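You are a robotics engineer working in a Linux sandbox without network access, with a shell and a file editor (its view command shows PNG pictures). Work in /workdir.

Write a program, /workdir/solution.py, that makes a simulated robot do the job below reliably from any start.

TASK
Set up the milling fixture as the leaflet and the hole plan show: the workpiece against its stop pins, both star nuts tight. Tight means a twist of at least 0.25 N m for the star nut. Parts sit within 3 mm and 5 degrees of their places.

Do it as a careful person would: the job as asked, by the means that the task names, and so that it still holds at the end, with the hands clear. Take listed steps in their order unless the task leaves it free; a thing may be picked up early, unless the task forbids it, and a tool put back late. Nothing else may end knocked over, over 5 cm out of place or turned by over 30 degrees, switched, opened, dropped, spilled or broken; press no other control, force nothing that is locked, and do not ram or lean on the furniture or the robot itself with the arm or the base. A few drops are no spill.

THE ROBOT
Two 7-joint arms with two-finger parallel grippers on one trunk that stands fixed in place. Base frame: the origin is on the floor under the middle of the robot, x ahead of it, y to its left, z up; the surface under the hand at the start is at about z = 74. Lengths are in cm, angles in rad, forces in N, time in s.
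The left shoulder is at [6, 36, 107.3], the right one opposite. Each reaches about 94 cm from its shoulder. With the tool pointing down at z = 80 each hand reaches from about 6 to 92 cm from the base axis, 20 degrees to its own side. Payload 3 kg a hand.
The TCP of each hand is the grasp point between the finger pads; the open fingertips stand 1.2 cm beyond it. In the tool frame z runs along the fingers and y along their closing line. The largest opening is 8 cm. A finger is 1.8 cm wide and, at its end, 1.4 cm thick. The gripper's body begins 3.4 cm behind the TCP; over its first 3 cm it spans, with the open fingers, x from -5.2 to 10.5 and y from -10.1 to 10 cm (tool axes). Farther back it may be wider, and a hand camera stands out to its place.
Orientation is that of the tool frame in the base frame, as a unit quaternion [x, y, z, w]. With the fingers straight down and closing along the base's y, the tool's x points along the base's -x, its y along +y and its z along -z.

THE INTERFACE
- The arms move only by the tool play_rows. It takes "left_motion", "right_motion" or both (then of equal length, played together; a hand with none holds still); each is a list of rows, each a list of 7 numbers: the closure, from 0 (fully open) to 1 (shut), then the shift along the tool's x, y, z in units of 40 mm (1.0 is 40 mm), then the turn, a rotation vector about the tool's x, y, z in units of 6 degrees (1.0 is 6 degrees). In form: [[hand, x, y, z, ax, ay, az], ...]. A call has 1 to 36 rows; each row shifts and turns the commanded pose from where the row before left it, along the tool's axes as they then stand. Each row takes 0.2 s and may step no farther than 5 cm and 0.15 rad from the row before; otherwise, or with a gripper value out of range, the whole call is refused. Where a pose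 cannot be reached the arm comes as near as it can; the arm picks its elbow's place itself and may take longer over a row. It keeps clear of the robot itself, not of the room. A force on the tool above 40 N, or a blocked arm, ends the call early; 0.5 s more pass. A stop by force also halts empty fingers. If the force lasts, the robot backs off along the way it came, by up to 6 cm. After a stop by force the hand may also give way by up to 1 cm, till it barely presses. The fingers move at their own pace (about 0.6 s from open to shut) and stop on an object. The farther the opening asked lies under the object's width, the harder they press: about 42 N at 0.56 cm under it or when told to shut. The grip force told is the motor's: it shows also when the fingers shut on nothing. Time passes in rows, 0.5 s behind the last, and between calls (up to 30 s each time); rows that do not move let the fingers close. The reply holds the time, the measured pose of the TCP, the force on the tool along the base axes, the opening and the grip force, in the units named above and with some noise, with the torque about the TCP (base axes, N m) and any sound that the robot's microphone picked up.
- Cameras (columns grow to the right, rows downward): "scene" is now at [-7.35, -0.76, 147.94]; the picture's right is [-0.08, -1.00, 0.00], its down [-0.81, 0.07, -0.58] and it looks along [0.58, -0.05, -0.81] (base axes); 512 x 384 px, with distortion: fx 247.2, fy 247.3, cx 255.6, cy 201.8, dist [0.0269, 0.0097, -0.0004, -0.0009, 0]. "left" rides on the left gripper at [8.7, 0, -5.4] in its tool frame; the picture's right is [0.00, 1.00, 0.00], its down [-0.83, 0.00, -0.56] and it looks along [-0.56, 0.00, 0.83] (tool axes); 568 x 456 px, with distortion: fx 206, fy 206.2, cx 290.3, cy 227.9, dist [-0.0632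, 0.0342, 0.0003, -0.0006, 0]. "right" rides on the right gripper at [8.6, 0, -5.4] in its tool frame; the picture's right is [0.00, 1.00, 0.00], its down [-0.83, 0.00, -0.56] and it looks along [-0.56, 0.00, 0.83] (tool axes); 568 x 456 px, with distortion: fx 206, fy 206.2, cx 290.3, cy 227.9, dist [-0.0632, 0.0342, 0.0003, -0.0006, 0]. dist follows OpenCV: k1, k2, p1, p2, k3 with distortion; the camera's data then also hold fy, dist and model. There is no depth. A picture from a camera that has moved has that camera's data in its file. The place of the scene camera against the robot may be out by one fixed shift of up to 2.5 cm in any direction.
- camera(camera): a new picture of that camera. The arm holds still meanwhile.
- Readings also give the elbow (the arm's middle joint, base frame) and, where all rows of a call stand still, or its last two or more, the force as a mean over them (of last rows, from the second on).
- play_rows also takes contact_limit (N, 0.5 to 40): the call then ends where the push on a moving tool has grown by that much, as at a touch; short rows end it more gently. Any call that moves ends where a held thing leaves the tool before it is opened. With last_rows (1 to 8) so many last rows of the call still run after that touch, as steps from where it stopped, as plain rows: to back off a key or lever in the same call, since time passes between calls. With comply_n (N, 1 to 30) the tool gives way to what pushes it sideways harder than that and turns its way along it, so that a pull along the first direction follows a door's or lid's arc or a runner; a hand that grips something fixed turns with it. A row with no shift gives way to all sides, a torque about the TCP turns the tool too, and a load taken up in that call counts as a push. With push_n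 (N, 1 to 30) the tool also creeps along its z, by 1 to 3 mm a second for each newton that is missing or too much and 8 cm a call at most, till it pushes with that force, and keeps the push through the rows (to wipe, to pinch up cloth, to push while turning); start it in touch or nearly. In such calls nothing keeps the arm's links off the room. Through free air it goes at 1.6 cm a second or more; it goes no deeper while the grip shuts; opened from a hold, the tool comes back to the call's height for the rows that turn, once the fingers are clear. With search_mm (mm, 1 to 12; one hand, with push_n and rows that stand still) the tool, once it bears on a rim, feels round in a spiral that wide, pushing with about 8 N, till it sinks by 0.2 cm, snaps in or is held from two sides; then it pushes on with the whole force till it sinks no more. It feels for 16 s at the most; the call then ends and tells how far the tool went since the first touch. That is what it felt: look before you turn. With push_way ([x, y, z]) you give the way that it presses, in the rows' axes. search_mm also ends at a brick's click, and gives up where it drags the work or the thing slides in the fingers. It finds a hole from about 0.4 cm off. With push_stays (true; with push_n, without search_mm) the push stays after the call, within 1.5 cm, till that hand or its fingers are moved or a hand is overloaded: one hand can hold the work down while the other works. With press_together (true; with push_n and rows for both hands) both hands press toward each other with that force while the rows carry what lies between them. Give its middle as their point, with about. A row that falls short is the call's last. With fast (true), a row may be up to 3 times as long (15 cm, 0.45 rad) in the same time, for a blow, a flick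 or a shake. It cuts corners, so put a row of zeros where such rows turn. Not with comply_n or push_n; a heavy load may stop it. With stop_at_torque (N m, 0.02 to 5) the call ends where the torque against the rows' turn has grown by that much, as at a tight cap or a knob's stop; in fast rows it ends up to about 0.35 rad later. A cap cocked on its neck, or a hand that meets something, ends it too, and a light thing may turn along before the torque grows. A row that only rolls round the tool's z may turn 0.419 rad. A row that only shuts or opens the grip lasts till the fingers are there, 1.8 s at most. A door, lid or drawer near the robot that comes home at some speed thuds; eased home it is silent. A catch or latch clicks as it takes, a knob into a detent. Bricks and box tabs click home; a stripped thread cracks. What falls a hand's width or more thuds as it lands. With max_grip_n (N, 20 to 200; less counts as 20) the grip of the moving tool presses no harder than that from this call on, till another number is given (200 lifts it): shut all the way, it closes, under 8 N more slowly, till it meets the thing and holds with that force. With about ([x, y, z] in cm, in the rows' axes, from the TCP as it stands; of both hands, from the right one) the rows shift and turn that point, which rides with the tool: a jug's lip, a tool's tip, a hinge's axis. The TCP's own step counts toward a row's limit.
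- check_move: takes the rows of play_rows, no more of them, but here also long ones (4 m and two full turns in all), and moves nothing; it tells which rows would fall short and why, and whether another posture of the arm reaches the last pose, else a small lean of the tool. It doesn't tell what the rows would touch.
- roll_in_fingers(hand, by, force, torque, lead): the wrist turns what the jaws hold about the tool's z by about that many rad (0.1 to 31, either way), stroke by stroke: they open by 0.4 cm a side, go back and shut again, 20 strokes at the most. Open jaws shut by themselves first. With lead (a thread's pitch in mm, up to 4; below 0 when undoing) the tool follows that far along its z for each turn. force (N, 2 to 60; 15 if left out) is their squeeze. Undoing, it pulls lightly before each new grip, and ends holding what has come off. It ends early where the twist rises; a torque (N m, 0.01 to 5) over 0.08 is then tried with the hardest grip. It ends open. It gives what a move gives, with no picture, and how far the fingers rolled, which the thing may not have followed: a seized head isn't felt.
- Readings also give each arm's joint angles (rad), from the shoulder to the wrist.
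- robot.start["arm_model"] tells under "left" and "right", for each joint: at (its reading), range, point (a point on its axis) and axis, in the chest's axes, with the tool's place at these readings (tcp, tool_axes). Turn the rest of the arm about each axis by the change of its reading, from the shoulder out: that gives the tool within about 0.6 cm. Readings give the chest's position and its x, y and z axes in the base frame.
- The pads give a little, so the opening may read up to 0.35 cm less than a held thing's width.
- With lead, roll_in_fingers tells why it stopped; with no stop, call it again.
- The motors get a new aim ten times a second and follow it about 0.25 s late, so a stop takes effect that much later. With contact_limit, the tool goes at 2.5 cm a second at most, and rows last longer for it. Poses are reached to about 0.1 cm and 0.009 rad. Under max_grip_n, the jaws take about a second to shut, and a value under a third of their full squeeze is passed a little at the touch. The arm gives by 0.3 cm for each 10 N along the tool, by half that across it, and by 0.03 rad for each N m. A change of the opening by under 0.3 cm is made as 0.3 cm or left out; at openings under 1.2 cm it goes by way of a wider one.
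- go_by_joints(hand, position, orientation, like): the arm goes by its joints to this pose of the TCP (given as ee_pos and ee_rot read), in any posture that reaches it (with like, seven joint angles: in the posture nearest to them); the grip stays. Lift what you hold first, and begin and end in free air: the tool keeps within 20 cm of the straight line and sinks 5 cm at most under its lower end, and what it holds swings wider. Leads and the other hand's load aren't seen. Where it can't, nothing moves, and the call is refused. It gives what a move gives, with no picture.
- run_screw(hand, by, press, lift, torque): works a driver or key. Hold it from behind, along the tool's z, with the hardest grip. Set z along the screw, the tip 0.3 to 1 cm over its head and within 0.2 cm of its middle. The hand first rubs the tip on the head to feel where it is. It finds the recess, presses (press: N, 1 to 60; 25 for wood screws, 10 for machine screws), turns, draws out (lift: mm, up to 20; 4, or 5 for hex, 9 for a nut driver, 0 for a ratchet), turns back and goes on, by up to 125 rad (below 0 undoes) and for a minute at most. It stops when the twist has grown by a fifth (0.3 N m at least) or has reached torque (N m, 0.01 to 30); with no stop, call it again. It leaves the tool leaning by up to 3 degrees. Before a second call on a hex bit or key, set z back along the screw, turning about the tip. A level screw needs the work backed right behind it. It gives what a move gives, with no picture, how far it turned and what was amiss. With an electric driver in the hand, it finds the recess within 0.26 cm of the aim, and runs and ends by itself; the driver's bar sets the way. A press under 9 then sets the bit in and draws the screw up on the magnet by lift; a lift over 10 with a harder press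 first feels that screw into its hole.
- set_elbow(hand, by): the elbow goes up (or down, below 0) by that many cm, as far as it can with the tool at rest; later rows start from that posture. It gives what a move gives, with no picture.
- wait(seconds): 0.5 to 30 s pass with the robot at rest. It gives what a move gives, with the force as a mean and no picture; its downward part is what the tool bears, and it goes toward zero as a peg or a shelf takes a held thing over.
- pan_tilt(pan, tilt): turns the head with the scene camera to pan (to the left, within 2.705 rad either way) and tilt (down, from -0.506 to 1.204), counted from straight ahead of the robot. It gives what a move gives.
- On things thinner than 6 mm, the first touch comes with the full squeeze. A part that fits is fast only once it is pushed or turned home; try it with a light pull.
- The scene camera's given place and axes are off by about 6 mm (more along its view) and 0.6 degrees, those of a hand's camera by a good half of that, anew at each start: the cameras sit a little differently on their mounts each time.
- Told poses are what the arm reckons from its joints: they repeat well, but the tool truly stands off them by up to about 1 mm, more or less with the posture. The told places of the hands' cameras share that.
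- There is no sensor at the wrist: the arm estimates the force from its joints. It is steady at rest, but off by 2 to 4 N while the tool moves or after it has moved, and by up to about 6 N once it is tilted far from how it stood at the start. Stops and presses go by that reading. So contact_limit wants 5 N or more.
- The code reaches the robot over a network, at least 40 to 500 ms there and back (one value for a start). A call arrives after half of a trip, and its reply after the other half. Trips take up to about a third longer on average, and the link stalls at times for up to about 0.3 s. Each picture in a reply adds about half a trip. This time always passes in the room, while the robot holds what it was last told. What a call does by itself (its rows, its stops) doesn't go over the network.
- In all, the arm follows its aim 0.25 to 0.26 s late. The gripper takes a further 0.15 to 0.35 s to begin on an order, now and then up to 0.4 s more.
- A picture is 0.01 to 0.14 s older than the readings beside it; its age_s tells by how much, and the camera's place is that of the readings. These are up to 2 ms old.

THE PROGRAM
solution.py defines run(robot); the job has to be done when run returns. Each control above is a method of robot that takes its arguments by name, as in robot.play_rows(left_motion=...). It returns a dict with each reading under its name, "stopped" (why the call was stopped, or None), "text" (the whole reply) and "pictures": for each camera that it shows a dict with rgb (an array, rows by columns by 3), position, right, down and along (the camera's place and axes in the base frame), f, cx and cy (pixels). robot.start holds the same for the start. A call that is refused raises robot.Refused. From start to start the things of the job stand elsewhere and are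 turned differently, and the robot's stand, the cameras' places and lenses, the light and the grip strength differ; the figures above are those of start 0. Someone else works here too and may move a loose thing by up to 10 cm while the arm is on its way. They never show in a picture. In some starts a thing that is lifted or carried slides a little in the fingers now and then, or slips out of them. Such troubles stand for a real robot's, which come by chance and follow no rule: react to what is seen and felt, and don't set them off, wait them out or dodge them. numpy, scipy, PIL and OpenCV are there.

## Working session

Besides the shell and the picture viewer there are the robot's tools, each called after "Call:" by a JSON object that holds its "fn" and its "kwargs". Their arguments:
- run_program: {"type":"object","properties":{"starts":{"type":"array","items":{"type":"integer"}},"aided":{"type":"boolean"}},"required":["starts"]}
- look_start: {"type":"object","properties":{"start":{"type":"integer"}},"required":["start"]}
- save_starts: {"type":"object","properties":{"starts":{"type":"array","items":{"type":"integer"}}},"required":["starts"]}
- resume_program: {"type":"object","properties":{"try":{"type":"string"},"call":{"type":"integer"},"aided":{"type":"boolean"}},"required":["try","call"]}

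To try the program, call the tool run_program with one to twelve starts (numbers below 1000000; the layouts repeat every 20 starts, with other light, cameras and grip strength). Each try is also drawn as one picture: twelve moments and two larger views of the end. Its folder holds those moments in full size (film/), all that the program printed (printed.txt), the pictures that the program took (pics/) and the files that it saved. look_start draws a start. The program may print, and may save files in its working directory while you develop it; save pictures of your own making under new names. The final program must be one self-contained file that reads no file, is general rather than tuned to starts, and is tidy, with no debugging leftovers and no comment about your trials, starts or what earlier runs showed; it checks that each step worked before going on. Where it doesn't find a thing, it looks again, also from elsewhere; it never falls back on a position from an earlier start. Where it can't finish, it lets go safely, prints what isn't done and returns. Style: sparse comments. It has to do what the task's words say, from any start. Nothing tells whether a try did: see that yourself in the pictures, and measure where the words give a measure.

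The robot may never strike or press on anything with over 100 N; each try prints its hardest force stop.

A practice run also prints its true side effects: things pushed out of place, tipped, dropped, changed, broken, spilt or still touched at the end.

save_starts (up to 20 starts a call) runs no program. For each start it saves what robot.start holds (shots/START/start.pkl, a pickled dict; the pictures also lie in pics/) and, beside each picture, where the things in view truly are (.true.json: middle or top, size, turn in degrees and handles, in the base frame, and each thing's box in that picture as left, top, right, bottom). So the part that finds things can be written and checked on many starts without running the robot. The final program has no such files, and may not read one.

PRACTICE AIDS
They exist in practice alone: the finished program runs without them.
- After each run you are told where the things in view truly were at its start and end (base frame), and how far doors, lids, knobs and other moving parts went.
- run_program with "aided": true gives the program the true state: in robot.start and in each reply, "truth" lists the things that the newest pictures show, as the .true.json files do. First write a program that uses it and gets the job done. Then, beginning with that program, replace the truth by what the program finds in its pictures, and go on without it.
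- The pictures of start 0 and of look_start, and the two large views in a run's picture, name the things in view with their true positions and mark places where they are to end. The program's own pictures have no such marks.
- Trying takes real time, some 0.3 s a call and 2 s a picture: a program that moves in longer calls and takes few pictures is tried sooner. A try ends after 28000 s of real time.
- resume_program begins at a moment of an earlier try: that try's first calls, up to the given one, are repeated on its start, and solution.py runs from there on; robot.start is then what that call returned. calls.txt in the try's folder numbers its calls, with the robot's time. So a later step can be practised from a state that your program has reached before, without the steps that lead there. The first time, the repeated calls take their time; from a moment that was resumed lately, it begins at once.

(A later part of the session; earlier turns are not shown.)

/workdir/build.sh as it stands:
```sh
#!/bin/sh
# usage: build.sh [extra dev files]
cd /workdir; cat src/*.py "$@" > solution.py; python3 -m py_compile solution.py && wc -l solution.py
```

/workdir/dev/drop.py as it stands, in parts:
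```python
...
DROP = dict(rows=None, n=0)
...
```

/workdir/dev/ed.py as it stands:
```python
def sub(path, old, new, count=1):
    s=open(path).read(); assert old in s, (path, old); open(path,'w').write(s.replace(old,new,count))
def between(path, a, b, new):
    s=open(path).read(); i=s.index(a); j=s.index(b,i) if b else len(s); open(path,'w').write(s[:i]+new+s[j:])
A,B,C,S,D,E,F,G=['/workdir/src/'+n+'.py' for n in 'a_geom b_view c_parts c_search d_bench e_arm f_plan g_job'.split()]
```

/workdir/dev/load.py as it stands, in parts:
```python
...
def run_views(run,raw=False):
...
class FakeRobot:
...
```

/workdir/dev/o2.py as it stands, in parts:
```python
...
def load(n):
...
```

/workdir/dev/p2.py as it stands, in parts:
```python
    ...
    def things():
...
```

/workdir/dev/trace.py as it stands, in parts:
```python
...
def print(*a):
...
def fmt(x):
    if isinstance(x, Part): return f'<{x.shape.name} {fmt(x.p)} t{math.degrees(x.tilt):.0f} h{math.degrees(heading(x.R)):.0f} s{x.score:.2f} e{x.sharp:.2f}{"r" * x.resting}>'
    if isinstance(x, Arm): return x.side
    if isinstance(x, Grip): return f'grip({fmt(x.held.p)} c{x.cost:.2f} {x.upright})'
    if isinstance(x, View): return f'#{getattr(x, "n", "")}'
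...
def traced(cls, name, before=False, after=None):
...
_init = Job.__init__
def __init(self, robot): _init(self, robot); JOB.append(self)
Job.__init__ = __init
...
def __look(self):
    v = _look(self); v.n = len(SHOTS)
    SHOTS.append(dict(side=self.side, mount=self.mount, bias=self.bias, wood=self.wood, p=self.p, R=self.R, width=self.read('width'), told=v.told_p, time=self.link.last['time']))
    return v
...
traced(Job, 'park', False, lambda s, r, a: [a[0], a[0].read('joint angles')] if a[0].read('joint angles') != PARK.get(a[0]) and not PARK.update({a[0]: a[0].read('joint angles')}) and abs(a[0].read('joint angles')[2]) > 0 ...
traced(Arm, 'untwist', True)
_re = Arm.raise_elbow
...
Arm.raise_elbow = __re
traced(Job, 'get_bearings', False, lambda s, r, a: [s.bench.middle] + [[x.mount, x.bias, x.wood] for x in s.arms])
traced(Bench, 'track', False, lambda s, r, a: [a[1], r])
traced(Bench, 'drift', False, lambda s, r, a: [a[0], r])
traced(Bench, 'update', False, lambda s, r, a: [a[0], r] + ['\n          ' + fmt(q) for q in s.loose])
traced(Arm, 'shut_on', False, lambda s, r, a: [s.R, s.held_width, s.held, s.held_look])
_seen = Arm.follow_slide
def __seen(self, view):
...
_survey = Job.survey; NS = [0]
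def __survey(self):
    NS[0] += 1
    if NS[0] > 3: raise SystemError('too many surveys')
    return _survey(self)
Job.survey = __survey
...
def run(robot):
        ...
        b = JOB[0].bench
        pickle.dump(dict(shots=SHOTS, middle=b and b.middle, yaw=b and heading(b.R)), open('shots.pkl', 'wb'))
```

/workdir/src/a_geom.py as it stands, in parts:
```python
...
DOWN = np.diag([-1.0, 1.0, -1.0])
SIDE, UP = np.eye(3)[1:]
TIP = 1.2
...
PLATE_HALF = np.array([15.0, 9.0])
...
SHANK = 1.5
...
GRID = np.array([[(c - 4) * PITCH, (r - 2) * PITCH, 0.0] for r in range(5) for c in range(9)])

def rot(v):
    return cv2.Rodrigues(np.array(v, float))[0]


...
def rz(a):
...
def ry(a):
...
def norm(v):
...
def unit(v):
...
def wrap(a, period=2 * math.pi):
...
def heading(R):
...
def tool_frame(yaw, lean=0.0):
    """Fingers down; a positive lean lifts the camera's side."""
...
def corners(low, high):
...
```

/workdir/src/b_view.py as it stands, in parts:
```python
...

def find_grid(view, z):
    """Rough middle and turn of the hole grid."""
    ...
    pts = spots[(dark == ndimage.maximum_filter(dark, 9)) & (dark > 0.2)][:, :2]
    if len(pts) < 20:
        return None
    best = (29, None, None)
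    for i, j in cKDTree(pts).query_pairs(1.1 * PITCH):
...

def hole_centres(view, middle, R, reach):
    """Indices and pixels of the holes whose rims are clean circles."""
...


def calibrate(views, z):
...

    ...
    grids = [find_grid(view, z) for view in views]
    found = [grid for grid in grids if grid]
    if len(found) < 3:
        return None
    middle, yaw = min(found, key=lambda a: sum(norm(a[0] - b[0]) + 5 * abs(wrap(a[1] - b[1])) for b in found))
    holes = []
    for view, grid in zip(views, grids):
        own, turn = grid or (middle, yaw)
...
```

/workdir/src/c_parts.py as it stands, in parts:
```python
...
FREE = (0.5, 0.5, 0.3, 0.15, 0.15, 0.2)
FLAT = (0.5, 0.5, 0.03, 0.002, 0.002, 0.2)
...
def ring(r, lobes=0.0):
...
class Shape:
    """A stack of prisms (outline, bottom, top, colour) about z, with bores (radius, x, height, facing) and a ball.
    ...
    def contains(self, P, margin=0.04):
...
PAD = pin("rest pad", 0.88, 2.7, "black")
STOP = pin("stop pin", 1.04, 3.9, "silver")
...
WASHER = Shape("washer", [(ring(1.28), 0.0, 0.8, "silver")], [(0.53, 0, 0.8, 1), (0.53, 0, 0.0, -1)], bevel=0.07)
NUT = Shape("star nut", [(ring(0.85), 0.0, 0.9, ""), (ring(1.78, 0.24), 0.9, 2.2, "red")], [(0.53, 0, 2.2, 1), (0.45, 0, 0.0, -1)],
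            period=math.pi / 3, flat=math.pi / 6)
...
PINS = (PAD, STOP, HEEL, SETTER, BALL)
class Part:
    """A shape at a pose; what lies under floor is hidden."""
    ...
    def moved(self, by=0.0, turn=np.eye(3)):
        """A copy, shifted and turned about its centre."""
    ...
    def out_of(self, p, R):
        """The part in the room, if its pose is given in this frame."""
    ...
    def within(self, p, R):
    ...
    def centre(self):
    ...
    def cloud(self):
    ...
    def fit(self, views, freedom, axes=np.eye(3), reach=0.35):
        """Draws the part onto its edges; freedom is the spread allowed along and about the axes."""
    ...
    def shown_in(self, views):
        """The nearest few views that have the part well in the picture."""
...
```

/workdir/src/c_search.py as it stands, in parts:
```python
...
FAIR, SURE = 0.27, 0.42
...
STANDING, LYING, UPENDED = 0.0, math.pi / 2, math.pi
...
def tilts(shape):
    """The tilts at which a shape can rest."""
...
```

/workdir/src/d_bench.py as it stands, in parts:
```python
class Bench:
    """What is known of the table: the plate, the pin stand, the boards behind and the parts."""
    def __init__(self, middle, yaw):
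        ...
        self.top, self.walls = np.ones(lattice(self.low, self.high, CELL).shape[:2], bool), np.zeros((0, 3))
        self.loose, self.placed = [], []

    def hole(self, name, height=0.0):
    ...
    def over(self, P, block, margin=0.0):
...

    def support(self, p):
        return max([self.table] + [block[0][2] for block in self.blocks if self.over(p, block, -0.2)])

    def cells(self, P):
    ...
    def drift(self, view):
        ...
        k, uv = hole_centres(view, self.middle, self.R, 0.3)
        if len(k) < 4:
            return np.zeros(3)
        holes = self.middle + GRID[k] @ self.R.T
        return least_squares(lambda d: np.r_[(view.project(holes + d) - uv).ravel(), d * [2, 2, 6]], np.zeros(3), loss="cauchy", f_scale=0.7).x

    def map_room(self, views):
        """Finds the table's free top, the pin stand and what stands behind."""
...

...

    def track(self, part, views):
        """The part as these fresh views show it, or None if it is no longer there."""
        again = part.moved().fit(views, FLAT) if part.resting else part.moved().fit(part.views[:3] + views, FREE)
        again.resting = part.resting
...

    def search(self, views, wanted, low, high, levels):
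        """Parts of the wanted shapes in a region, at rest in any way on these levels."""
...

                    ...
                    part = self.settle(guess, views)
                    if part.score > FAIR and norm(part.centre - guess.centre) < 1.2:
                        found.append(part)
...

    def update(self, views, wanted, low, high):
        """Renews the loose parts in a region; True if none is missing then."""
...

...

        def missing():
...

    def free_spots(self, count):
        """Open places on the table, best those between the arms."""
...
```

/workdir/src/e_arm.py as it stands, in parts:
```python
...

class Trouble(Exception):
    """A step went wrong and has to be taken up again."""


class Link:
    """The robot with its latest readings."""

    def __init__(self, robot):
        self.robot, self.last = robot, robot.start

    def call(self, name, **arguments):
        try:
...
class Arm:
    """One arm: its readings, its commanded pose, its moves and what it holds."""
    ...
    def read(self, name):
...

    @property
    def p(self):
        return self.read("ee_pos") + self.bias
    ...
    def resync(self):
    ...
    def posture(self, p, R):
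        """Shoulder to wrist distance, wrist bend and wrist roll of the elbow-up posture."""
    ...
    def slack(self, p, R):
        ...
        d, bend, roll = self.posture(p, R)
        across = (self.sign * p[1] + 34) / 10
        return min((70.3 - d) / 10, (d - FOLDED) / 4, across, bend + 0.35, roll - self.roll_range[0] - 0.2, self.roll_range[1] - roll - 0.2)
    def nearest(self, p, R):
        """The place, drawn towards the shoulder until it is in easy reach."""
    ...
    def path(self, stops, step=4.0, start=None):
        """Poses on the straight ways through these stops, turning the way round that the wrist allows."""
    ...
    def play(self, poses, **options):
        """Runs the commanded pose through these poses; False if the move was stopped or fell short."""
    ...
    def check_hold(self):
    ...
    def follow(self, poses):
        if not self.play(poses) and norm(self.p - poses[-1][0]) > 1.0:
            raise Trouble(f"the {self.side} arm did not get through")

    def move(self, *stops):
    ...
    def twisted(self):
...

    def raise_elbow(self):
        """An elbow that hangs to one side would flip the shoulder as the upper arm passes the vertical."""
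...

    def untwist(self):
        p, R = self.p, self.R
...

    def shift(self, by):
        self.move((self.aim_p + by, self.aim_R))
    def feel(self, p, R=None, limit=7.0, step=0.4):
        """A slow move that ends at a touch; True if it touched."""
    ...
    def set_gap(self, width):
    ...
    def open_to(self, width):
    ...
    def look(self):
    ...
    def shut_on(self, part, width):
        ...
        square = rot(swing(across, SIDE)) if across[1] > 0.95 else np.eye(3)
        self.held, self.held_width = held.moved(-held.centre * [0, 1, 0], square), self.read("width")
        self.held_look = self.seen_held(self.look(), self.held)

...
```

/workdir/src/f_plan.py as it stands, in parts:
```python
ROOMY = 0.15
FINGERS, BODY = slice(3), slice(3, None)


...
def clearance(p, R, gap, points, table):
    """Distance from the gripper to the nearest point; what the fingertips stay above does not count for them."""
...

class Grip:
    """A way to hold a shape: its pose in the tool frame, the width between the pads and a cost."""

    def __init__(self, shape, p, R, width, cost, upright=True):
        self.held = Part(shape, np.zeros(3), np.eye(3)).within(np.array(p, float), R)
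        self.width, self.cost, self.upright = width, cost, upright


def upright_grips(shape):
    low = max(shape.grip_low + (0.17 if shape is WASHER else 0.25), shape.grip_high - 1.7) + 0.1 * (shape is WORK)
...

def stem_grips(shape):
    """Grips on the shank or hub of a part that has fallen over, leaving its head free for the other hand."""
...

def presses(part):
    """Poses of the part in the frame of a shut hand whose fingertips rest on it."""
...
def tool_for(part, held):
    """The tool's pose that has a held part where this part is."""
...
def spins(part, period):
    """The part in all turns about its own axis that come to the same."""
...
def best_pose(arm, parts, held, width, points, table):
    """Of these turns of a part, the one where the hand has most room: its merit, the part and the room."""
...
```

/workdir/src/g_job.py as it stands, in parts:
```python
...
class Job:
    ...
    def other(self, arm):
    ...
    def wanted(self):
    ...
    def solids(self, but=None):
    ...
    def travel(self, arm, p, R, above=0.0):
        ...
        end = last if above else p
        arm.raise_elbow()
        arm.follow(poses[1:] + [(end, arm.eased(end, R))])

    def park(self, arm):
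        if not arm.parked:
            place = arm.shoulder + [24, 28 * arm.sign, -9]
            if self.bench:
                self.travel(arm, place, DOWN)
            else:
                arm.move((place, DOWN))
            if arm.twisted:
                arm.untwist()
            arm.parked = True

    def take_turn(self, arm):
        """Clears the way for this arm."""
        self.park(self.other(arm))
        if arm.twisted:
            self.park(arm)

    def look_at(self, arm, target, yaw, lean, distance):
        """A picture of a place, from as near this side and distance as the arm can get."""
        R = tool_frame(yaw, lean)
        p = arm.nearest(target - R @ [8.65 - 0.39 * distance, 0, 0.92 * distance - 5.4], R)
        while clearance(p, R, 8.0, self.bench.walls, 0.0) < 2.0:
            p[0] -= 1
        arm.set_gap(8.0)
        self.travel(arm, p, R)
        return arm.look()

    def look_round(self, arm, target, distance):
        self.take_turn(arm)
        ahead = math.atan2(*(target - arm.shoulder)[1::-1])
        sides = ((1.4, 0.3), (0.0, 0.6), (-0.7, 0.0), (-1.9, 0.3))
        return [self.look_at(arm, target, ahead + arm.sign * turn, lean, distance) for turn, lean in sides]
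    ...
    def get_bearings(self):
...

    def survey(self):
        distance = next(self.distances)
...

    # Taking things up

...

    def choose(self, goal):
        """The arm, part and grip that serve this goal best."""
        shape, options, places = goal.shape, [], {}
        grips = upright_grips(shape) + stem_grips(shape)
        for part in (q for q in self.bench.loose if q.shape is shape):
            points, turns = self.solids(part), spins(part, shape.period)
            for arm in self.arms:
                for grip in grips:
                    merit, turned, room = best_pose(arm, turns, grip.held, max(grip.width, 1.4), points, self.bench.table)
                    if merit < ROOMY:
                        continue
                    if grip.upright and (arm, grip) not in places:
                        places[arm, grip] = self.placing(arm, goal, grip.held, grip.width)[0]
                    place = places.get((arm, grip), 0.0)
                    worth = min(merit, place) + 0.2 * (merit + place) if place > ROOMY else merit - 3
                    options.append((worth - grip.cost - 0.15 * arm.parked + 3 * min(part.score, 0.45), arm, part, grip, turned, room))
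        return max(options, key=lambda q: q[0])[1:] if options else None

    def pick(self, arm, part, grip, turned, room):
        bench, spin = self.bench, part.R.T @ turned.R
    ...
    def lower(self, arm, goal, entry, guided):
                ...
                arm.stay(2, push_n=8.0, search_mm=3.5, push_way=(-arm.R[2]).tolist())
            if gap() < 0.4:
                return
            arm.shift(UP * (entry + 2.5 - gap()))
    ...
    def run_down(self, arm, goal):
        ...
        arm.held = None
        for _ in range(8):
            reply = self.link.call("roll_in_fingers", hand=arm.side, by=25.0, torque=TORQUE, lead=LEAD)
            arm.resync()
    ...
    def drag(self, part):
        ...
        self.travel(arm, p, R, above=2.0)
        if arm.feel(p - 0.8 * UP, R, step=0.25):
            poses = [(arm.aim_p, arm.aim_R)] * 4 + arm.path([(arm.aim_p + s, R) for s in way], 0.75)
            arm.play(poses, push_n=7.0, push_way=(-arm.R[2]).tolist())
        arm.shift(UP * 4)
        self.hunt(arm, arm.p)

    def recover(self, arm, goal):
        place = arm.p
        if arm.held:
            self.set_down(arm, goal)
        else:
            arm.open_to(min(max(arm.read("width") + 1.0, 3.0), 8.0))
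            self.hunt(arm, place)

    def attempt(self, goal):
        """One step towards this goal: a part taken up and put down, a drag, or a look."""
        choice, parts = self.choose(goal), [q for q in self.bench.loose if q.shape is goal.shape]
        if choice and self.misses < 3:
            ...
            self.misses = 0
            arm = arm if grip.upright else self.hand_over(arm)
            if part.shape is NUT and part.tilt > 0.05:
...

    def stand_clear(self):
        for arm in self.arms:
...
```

```bash
cd /workdir && cp -r src /tmp/src_017 && python3 - <<'E'
exec(open('dev/ed.py').read())
# arm
between(E,'    def raise_elbow(self):','    def untwist(self):','')
between(E,'    @property\n    def twisted','    def shift(self, by):','''    def twisted(self, limit):
        angles = self.read("joint angles")
        return abs(angles[2]) > limit or abs(angles[4]) > 2.0

    def swing_to(self, p):
        """Goes by the joints to the plain elbow-up posture at this place."""
        like = [-self.sign * math.atan2(*(p - self.shoulder)[1::-1]), -0.3, 0.0, 2.6, 0.0, 0.8, self.posture(p, DOWN)[2]]
        self.link.call("go_by_joints", hand=self.side, position=(p - self.bias).tolist(), orientation=[0.0, 1.0, 0.0, 0.0], like=like)
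        self.resync()
        self.check_hold()

''')
sub(E,'''

class Trouble(Exception):
    """A step went wrong and has to be taken up again."""
''','')
sub(E,'raise Trouble(f"the {self.side} arm did not get through")','raise Stuck(f"the {self.side} arm did not get through")')
sub(E,'across = (self.sign * p[1] + 34) / 10','across = min(self.sign * p[1] + 34, norm((p - self.shoulder * [1, -1, 1])[:2]) - 27) / 10')
sub(E,'''        self.held, self.held_width = held.moved(-held.centre * [0, 1, 0], square), self.read("width")
''','''        held = held.moved(turn=square)
        self.held, self.held_width = held.moved(-SIDE * (held.cloud[:, 1].min() + held.cloud[:, 1].max()) / 2), self.read("width")
''')
sub(A,'''

def rot(v):''','''

class Trouble(Exception):
    """A step went wrong and has to be taken up again."""


class Stuck(Trouble):
    """An arm did not reach the end of its way."""


def rot(v):''')
# bench
sub(D,"self.loose, self.placed = [], []","self.loose, self.placed, self.plate_checked = [], [], False")
sub(D,'''    def support(self, p):
        return max([self.table] + [block[0][2] for block in self.blocks if self.over(p, block, -0.2)])
''','''    def support(self, P, inset=0.2):
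        return np.max([np.where(self.over(P, block, -inset), block[0][2], self.table) for block in self.blocks], 0)
''')
sub(D,'''        if len(k) < 4:
            return np.zeros(3)
''','''        if len(k) < 3 and not self.plate_checked:
            raise Trouble("the plate's holes are not seen in their places")
        if len(k) < 4:
            return np.zeros(3)
''')
sub(D,'''    def map_room(self, views):''','''    def shows_plate(self, views):
        return sum(len(hole_centres(view, self.middle, self.R, 0.2)[0]) for view in views) > 4 * len(views)

    def follow_plate(self, views):
        """Takes the plate, and what is set up on it, to where these pictures show it."""
        grid = agreed([find_grid(view, self.middle[2], 18) for view in views], 2)
        if grid and not self.shows_plate(views):
            self.placed = [part.within(self.middle, self.R).out_of(grid[0], rz(grid[1])) for part in self.placed]
            self.middle, self.R = grid[0], rz(grid[1])
            self.blocks[0] = (self.middle, self.R, PLATE_HALF)

    def map_room(self, views):''')
sub(D,'''    def track(self, part, views):
        """The part as these fresh views show it, or None if it is no longer there."""
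''','''    def possible(self, part):
        """Nothing reaches into its support but a pin's shank in a hole."""
        depth = (self.support(part.cloud, 0.6) - part.cloud[:, 2]).max()
        off_hole = self.over(part.p, self.blocks[0]) and norm(self.middle + GRID @ self.R.T - [*part.p[:2], self.middle[2]]).min() > 0.3
        return depth < 0.35 or (part.shape in PINS and part.tilt < 0.3 and depth < SHANK + 0.35 and not off_hole and self.support(part.p) > self.table)

    def hidden(self, part, eye):
        """The share of a part that other parts hide from eye."""
        rays = part.core + unit(eye - part.core) * np.arange(0.5, 9, 0.5)[:, None, None]
        hits = [other.shape.contains((rays - other.p) @ other.R).any(0) for other in self.loose + self.placed if other is not part]
        return np.any(hits, 0).mean()

    def track(self, part, views):
        """The part as these fresh views show it, or None if it is no longer there."""
        views = [view for view in views if self.hidden(part, view.p) < 0.25]
        if not views:
            return part
''')
sub(D,"if part.score > FAIR and norm(part.centre - guess.centre) < 1.2:","if part.score > FAIR and norm(part.centre - guess.centre) < 1.2 and self.possible(part):")
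between(D,'    def update(self, views','    def free_spots','''    def missing(self, shape, wanted):
        return sum(part.shape is shape and part.score > SURE for part in self.loose) < wanted[shape]

    def update(self, views, wanted, low, high, astray=None, known=()):
        """Renews the loose parts in a region; a shape that is astray or missing is also looked for on top of things."""
        def usual(shape):
            return [(self.table, tilt) for tilt in tilts(shape)] + [(self.table + 0.6, STANDING)] * (shape in PINS)

        def raised(shape):
            return [(self.middle[2] + z, tilt) for z in (-1.0, -0.1, 1.2, 3.0, 4.4) for tilt in tilts(shape)]

        def merge():
            self.loose = []
            for part in sorted(found, key=lambda q: -q.score * q.shape.radius ** 0.2):
                if sum(q.shape is part.shape for q in self.loose) < wanted.get(part.shape, 0) and not any(map(part.overlaps, self.loose + self.placed)):
                    self.loose.append(part)

        found = [part for part in self.loose if len(part.shown_in(views)) < 2 or (part.p[:2] < low + 2).any() or (part.p[:2] > high - 2).any()]
        found += [*known, *self.search(views, wanted, low, high, usual)]
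        merge()
        doubtful = {shape: count + 2 for shape, count in wanted.items() if shape is astray or self.missing(shape, wanted)}
        for top, _, half in self.blocks:
            near = np.maximum(low, top[:2] - norm(half)), np.minimum(high, top[:2] + norm(half))
            if (near[1] - near[0] > 4).all():
                found += self.search(views, doubtful, *near, raised)
        merge()

''')
# view
sub(B,'def find_grid(view, z):','def find_grid(view, z, least=30):')
sub(B,'''    if len(pts) < 20:
        return None
    best = (29, None, None)''','''    if len(pts) < least:
        return None
    best = (least - 1, None, None)''')
sub(B,'def hole_centres(','''def agreed(grids, least):
    """The most central of these finds of the grid, if there are enough."""
    found = [grid for grid in grids if grid]
    if len(found) >= least:
        return min(found, key=lambda a: sum(norm(a[0] - b[0]) + 5 * abs(wrap(a[1] - b[1])) for b in found))


def hole_centres(''')
between(B,'    found = [grid for grid in grids if grid]\n    if len(found) < 3','    holes = []\n','''    if not agreed(grids, 3):
        return None
    middle, yaw = agreed(grids, 3)
''')
# plan
sub(F,'FINGERS, BODY = slice(3), slice(3, None)','FINGERS, BODY = slice(3), slice(3, None)\nPLACE, PASS, SHIFT = range(3)')
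between(F,'class Grip:','def upright_grips','''class Grip:
    """A way to hold a shape: its pose in the tool frame, the width between the pads, a cost and what it is good for."""

    def __init__(self, shape, p, R, width, cost, use=PLACE):
        self.held = Part(shape, np.zeros(3), np.eye(3)).within(np.array(p, float), R)
        self.width, self.cost, self.use = width, cost, use


''')
between(F,'def stem_grips','def presses','''def fallen_grips(shape):
    """Grips on a part that has fallen over: by the stem to pass it on, by the head or the ends just to shift it."""
    if shape not in PINS + (NUT,):
        return []
    stem, side = np.ptp(shape.prisms[0][0][:, 1]), rz(shape.flat)
    grips = [Grip(shape, (0, 0, shape.grip_low - 0.25 - TIP), np.eye(3), stem, 0.0, PASS)]
    for way, lean, deep in itertools.product((-1, 1), (0.0, 0.3, -0.27), (min(shape.radius - 0.2, 0.8), 0.35)):
        R, x, cost = ry(way * (LYING + lean)) @ DOWN, way * (TIP - deep), abs(lean) - 0.5 * deep
        z = shape.grip_low - 0.3 - (corners((-0.9, 0, -0.5), (0.9, 0, TIP)) @ R[2]).max()
        grips.append(Grip(shape, side @ (x, 0, z), side @ R, stem, cost + 0.1 * (way > 0), PASS))
        if shape in PINS:
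            grips += [Grip(shape, (x, 0, shape.centre[2] + TIP * math.sin(lean)), R, shape.width, cost, SHIFT)]
            ends = rz(way * lean) @ ry(way * LYING) @ DOWN @ rz(math.pi / 2)
            grips += [Grip(shape, ends @ (aside, 0, deep - TIP) + UP * shape.height / 2, ends, shape.height, cost + 0.2 + abs(aside), SHIFT)
                      for aside in (0.0, -0.45, 0.45) if not lean]
    return grips


''')
sub(F,"ends = rz(way * lean) @ ry(way * LYING)","ends = ry(way * LYING)")
# job
sub(G,"        arm.raise_elbow()\n","")
between(G,'    def park(self, arm):','    def look_round','''    def park(self, arm):
        if arm.parked:
            return
        place = arm.shoulder + [24, 28 * arm.sign, -9]
        try:
            self.travel(arm, place, DOWN) if self.bench else arm.move((place, DOWN))
        except Stuck:
            arm.play([(arm.aim_p + 12 * UP, arm.aim_R)])
        if arm.twisted(0.5) or norm(arm.p - place) > 2:
            arm.swing_to(place)
        arm.parked = True

    def take_turn(self, arm):
        """Clears the way for this arm."""
        self.park(self.other(arm))
        if arm.twisted(1.2):
            self.park(arm)

    def look_at(self, arm, target, yaw, lean, distance):
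        """A picture of a place, from as near this side and distance as the arm can get."""
        R = tool_frame(yaw, lean)
        p = arm.nearest(target - R @ [8.65 - 0.39 * distance, 0, 0.92 * distance - 5.4], R)
        while clearance(p, R, 8.0, self.bench.walls, 0.0) < 2.0:
            p[0] -= 1
        self.take_turn(arm)
        arm.set_gap(8.0)
        with contextlib.suppress(Stuck):
            self.travel(arm, p, R)
        return arm.look()

''')
sub(G,'''distance):
        self.take_turn(arm)
        ahead =''','''distance):
        ahead =''')
sub(G,'''distance):
        self.take_turn(arm)
        middle =''','''distance):
        middle =''')
between(G,'    def survey(self):','    # Taking things up','''    def survey(self, shape):
        bench, distance = self.bench, next(self.distances)
        spots = [(x, y) for i, y in enumerate(range(3, 60, 13)) for x in (-15, 8)[::1 - 2 * (i % 2)]]
        views = [view for arm in sorted(self.arms, key=lambda a: a.parked) for view in self.sweep(arm, spots, distance)]
        bench.map_room(views)
        bench.update(views, self.wanted(), bench.low, bench.high, shape, [part for part in bench.loose if part.score < SURE])

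    def hunt(self, place, shape):
        """Looks for a part that has gone astray: round this place first, then on the whole table."""
        bench, arm = self.bench, max(self.arms, key=lambda a: a.sign * place[1] - 20 * a.parked)
        views = self.look_round(arm, np.append(place[:2], bench.support(place)), 23)
        if bench.over(place, bench.blocks[0], 4.0):
            if not bench.shows_plate(views):
                bench.follow_plate(self.look_round(arm, bench.middle, 28))
            bench.plate_checked = True
        bench.update(views, self.wanted(), place[:2] - 17, place[:2] + 17, shape)
        if bench.missing(shape, self.wanted()):
            self.survey(shape)

''')
between(G,'    def choose(self, goal):','    def pick(','''    def choose(self, goal):
        """The arm, part and grip that serve this goal best; what lies on the plate goes first."""
        bench, shape, options, places = self.bench, goal.shape, [], {}
        grips = upright_grips(shape) + fallen_grips(shape)
        for part in (q for q in bench.loose if q.shape is shape):
            points, turns = self.solids(part), spins(part, shape.period)
            urgency = 3 * min(part.score, 0.45) + 9 * (part.score > SURE and bench.over(part.centre, bench.blocks[0]))
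            for arm, grip in itertools.product(self.arms, grips):
                merit, turned, room = best_pose(arm, turns, grip.held, max(grip.width, 1.4), points, bench.table)
                if merit < ROOMY:
                    continue
                if grip.use == PLACE and (arm, grip) not in places:
                    places[arm, grip] = self.placing(arm, goal, grip.held, grip.width)[0]
                place = places.get((arm, grip), 0.0)
                worth = min(merit, place) + 0.2 * (merit + place) if place > ROOMY else merit - 3 - 1.5 * (grip.use == SHIFT)
                options.append((worth + urgency - grip.cost - 0.15 * arm.parked, arm, part, grip, turned, room))
        return max(options, key=lambda q: q[0])[1:] if options else None

''')
sub(G,"            if gap() < 0.4:\n","            if gap() < (0.75 if entry == SHANK else 0.4):\n")
sub(G,"for _ in range(8):\n            reply","for _ in range(5):\n            reply")
between(G,"        if arm.feel(p - 0.8 * UP, R, step=0.25):","    def attempt(",'''        if arm.feel(p - 0.8 * UP, R, step=0.25):
            arm.feel(arm.aim_p - 0.25 * UP, limit=15.0)
            arm.play(arm.path([(arm.aim_p + s, R) for s in way], 0.4), contact_limit=12.0)
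        arm.shift(UP * 4)
        self.hunt(arm.p, part.shape)

    def recover(self, goal):
        arm = max(self.arms, key=lambda a: (a.held is not None, not a.parked))
        place = arm.p
        if arm.held:
            self.take_turn(arm)
            self.set_down(arm, goal)
        else:
            arm.open_to(min(max(arm.read("width") + 1.0, 3.0), 8.0))
        self.hunt(place, goal.shape)

''')
between(G,"            arm = arm if grip.upright","    def stand_clear",'''            arm = self.hand_over(arm) if grip.use == PASS else arm
            if grip.use == SHIFT or (part.shape is NUT and part.tilt > 0.05):
                self.set_down(arm, goal)
            else:
                self.deliver(arm, goal)
        elif parts:
            self.misses = 0
            self.drag(choice[1] if choice else max(parts, key=lambda q: q.score))
        else:
            self.survey(goal.shape)

    def install(self, step):
        upset = self.bench.plate_checked = False
        for _ in range(24):
            goal = self.goal(*step)
            done = [part for part in self.bench.loose if part.shape is goal.shape and self.at_goal(part, goal)]
            if done:
                self.bench.loose.remove(done[0])
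                self.bench.placed.append(done[0])
                return
            try:
                self.recover(goal) if upset else self.attempt(goal)
                upset = False
            except Trouble as trouble:
                print(f"{trouble}; trying again")
                upset = True
        raise Trouble(f"the {goal.shape.name} could not be put in")

    def work(self):
        self.get_bearings()
        while self.todo:
            self.install(self.todo[0])
            self.todo.pop(0)

''')
T='dev/trace.py'
between(T,"traced(Arm, 'untwist', True)","traced(Job, 'get_bearings'","traced(Arm, 'swing_to', True)\ntraced(Bench, 'follow_plate', False, lambda s, r, a: [s.middle, heading(s.R)])\n")
sub(T,"{x.upright})","u{x.use})")
sub(T,"    if isinstance(x, Arm): return x.side","    if isinstance(x, Shape): return x.name\n    if isinstance(x, Arm): return x.side")
sub(T,"def __survey(self):","def __survey(self, shape):"); sub(T,"return _survey(self)","return _survey(self, shape)")
sub(T,"lambda s, r, a: [a[0], r] + ['\\n          '","lambda s, r, a: [a[0], a[4:5]] + ['\\n          '")
E
grep -n "Trouble" src/e_arm.py | head -3; sed -n 1,8p src/e_arm.py; ./build.sh dev/trace.py
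```

```text
17:            raise Trouble(f"{name} was refused: {refusal}") from None
147:            raise Trouble(f"the {name} slipped out")
179:        raise Trouble("the hand met something on its way")


FOLDED = 22.0  # least distance from shoulder to wrist at which the elbow stays up
SIGHT = ry(-0.98)  # tool axes, turned so that z runs from the camera to the fingers


class Link:
    """The robot with its latest readings."""
1665 solution.py
```

```bash
cd /workdir && python3 - <<'E'
exec(open('dev/ed.py').read())
sub(G,'''        views = self.look_round(arm, np.append(place[:2], bench.support(place)), 23)
''','''        place = np.append(np.clip(place[:2], bench.low + 5, bench.high - 5), bench.support(place))
        views = self.look_round(arm, place, 23)
''')
T='dev/trace.py'
sub(T,"def __init(self, robot): _init(self, robot); JOB.append(self)","""TRUTH = [None]
class Proxy:
    def __init__(s, r): s.r = r
    def __getattr__(s, n): return getattr(s.r, n)
    def camera(s, **k):
        r = s.r.camera(**k); TRUTH[0] = r.get('truth'); return r
def __init(self, robot): _init(self, Proxy(robot)); JOB.append(self)""")
sub(T,"time=self.link.last['time']))","time=self.link.last['time'], truth=TRUTH[0]))")
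sub(T,"_seen = Arm.follow_slide","""UPD = []
_upd = Bench.update
def __upd(self, views, wanted, low, high, astray=None, known=()):
    pk = lambda L: [(q.shape.name, q.p, q.R, q.floor, q.score, q.sharp, q.resting) for q in L]
    UPD.append(dict(views=[v.n for v in views], wanted={k.name: n for k, n in wanted.items()}, low=low, high=high, astray=astray and astray.name, loose=pk(self.loose), placed=pk(self.placed), blocks=list(self.blocks), top=np.packbits(self.top), walls=self.walls, middle=self.middle, R=self.R))
    t = _t.process_time(); _upd(self, views, wanted, low, high, astray, known); UPD[-1].update(after=pk(self.loose), cpu=_t.process_time() - t)
Bench.update = __upd
_seen = Arm.follow_slide""")
sub(T,"dict(shots=SHOTS,","dict(shots=SHOTS, updates=UPD,")
sub(T,"if NS[0] > 3:","if NS[0] > 5:")
E
cat >> dev/drop.py <<'E'
DROP_P, DROP_MAX = 0.35, 7
_inst = Job.install
def __inst(self, step):
    b = self.bench
    if 'k' not in DROP: DROP['k'] = _r.Random(int(1000 * sum(b.middle))).randint(0, 30)
    if 17 - len(self.todo) == DROP['k'] and DROP['k'] < 9:
        arm = self.arms[0]; self.take_turn(arm); p = b.hole('C8', 5.0); R = tool_frame(math.pi / 2)
        arm.set_gap(3.0); self.travel(arm, p, R, above=3); arm.move((p, R)); arm.open_to(0.0)
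        arm.play(arm.path([(p + [-1.0, -2.2, 0], R)], 0.3)); arm.open_to(4.0); arm.shift(6 * UP); print('PLATE PULLED', fmt(arm.p - p))
    return _inst(self, step)
Job.install = __inst
E
cat > dev/t25.py <<'E'
exec(open('/workdir/dev/load.py').read())
# grips for pins lying against the plate's front edge / on the plate
J=Job(FakeRobot(0)); J.bench=B=Bench(np.array([55.5,0,76.2]),-math.pi/2)
for shape in PINS:
  for name,c,yaw in (('edge',[46.4-shape.radius,3,74],math.pi/2),('plate',[58,-7,76.2],2.2),('open',[38,3,74],0.3)):
    q=Part(shape,np.zeros(3),rz(yaw)@ry(LYING)); q.p=np.array(c)-q.centre*[1,1,0]-UP*q.cloud[:,2].min(); q.score=0.6
    B.loose=[q]; t=time.time(); ch=J.choose(J.goal(shape,'B5',-1.5))
    print(shape.name,name,B.possible(q),ch and (ch[0].side,ch[2].use,round(ch[2].width,1),round(ch[4],2),tool_for(ch[3],ch[2].held)[0]),round(time.time()-t,1))
E
python3 dev/t25.py
```

```text
rest pad edge True ('left', 2, 2.7, np.float64(0.61), array([45.09,  2.25, 75.62])) 0.4
rest pad plate True ('right', 1, np.float64(0.9), np.float64(0.63), array([59.24, -8.71, 77.93])) 0.4
rest pad open True ('left', 1, np.float64(0.9), np.float64(2.0), array([36.28,  2.47, 75.4 ])) 0.3
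stop pin edge True ('left', 2, 3.9, np.float64(0.67), array([44.94,  2.25, 75.78])) 0.6
stop pin plate True ('right', 1, np.float64(0.9), np.float64(1.12), array([59.6 , -9.19, 78.09])) 0.5
stop pin open True ('left', 1, np.float64(0.9), np.float64(2.04), array([35.71,  2.29, 75.44])) 0.4
heel post edge True ('left', 2, 4.5, np.float64(0.48), array([45.22,  2.25, 75.47])) 0.4
heel post plate True ('right', 1, np.float64(0.9), np.float64(1.39), array([59.77, -9.44, 78.13])) 0.5
heel post open True ('left', 1, np.float64(0.9), np.float64(2.08), array([35.42,  2.2 , 75.48])) 0.4
tool setter edge True ('left', 2, 5.4, np.float64(0.78), array([44.85,  2.55, 75.7 ])) 0.5
tool setter plate True ('right', 1, np.float64(0.9), np.float64(1.44), array([59.86, -9.56, 77.95])) 0.4
tool setter open True ('left', 1, np.float64(0.9), np.float64(2.35), array([35.28,  2.16, 75.75])) 0.4
datum ball edge True ('left', 2, 5.0, np.float64(0.65), array([44.98,  3.37, 75.74])) 0.4
datum ball plate True ('right', 1, np.float64(0.9), np.float64(0.61), array([59.24, -8.71, 78.05])) 0.6
datum ball open True ('left', 1, np.float64(0.9), np.float64(2.0), array([36.28,  2.47, 75.4 ])) 0.3
```

```bash
cd /workdir && cat > dev/t26.py <<'E'
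exec(open('/workdir/dev/load.py').read())
def f(q): return f'{q.shape.name} {q.centre} t{math.degrees(q.tilt):.0f} s{q.score:.2f} e{q.sharp:.2f} {"r"*q.resting}'
for run,cases in (('017_start66',[(86,STOP,(59.7,12.3))]),('017_start68',[(28,PAD,(38.5,9)),(63,PAD,(40,5.3))]),('017_start71',[(38,PAD,(52.8,-6)),(54,PAD,(50.6,-21))]),('017_start70',[(181,NUT,(41.4,-33.3))]),('017_start65',[(67,STOP,(54,-6.6)),(63,STOP,(54,-6.6))])):
    V,S=run_views(run); B=Bench(S['middle'],S['yaw']); B.map_room(V[1:19])
    for n,shape,c in cases:
        c=np.array(c); B.loose=[]; t=time.time()
        B.update(V[n:n+4],{shape:2},c-8,c+8,shape)
        print(run,n,round(time.time()-t),[f(q) for q in B.loose], B.shows_plate(V[n:n+4]))
E
python3 dev/t26.py
```

```text
017_start66 86 2 ['stop pin [59.81 12.38 77.06] t90 s0.69 e0.71 r'] True
017_start68 28 4 ['rest pad [45.59  5.97 76.83] t0 s0.83 e0.84 r', 'rest pad [38.64  8.98 77.23] t77 s0.74 e0.78 r'] True
017_start68 63 5 ['rest pad [45.6   5.96 76.84] t0 s0.82 e0.83 r', 'rest pad [42.59 -0.08 76.83] t0 s0.80 e0.83 r'] True
017_start71 38 5 ['rest pad [50.51 -9.04 76.84] t0 s0.73 e0.78 r', 'rest pad [52.85 -6.14 77.26] t74 s0.70 e0.73 r'] True
017_start71 54 4 ['rest pad [ 47.51 -15.01  76.83] t0 s0.82 e0.83 r', 'rest pad [ 50.71 -20.97  77.11] t90 s0.59 e0.64 r'] True
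017_start70 181 2 ['star nut [ 41.38 -33.33  74.68] t180 s0.43 e0.74 r'] True
017_start65 67 6 ['stop pin [54.64 -7.1  77.23] t90 s0.38 e0.39 r', 'stop pin [55.38 -7.37 80.12] t8 s0.28 e0.28 '] True
017_start65 63 6 ['stop pin [53.52 -7.48 77.23] t90 s0.52 e0.53 r', 'stop pin [49.59 -7.47 77.55] t72 s0.29 e0.32 r'] True
```

```bash
cd /workdir && python3 dev/sv.py 017_start70:181,182,183,184,171,172:41.4,-33.3,75:3.5 && ./build.sh dev/trace.py dev/drop.py
```

```text
1719 solution.py
```

View /workdir/v/a.png

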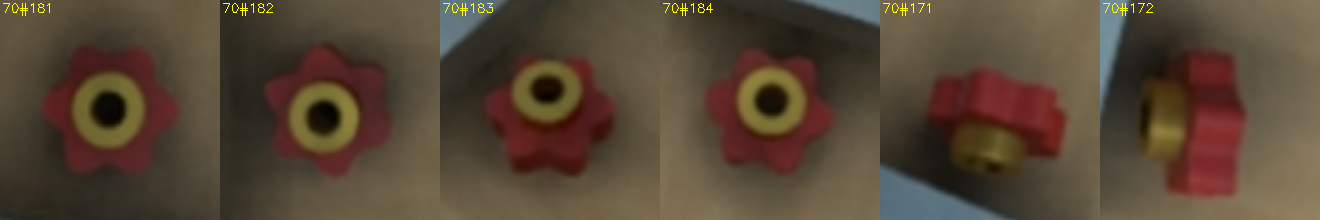

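```bash
cd /workdir && cat > dev/t27.py <<'E'
exec(open('/workdir/dev/load.py').read())
V,S=run_views('017_start70')
for r,h,col in ((0.85,0.9,""),(1.0,0.9,"gold"),(1.05,0.9,"gold"),(1.1,0.9,"gold"),(1.15,0.9,"gold"),(1.05,0.8,"gold"),(1.05,1.0,"gold"),(1.1,1.0,"gold"),(1.1,0.8,"gold")):
    N=Shape("n",[(ring(r),0.0,h,col),(ring(1.78,0.24),h,2.2,"red")],[(0.53,0,2.2,1),(0.45,0,0.0,-1)],period=math.pi/3,flat=math.pi/6)
    a=max((Part(N,[41.38,-33.33,76.2],rz(t)@ry(math.pi)).fit(V[181:185],FLAT) for t in (0,.35,.7)),key=lambda q:q.score)
    b=max((Part(N,[41.06,-31.29,75.8],rz(t)@ry(LYING)@rz(math.pi/6)).fit(V[171:175],FREE) for t in np.arange(0,6.2,.3)),key=lambda q:q.score)
    print(r,h,col,f'{a.score:.2f} {a.sharp:.2f} | {b.score:.2f} {b.sharp:.2f}',b.p)
E
python3 dev/t27.py
```

```text
0.85 0.9  0.43 0.73 | 0.53 0.76 [ 41.06 -31.29  75.8 ]
1.0 0.9 gold 0.63 0.87 | 0.62 0.80 [ 41.07 -31.3   75.78]
1.05 0.9 gold 0.65 0.85 | 0.63 0.81 [ 41.06 -31.31  75.77]
1.1 0.9 gold 0.62 0.78 | 0.63 0.80 [ 41.06 -31.31  75.76]
1.15 0.9 gold 0.59 0.69 | 0.57 0.74 [ 41.06 -31.32  75.76]
1.05 0.8 gold 0.65 0.86 | 0.61 0.71 [ 41.08 -31.34  75.79]
1.05 1.0 gold 0.63 0.83 | 0.63 0.77 [ 41.06 -31.3   75.74]
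1.1 1.0 gold 0.60 0.76 | 0.61 0.75 [ 41.06 -31.3   75.73]
1.1 0.8 gold 0.63 0.79 | 0.61 0.72 [ 41.06 -31.34  75.75]
```

```bash
cd /workdir && sed -i 's/(ring(0.85), 0.0, 0.9, "")/(ring(1.02), 0.0, 0.9, "gold")/' src/c_parts.py && ./build.sh dev/trace.py dev/drop.py
```

```text
1719 solution.py
```

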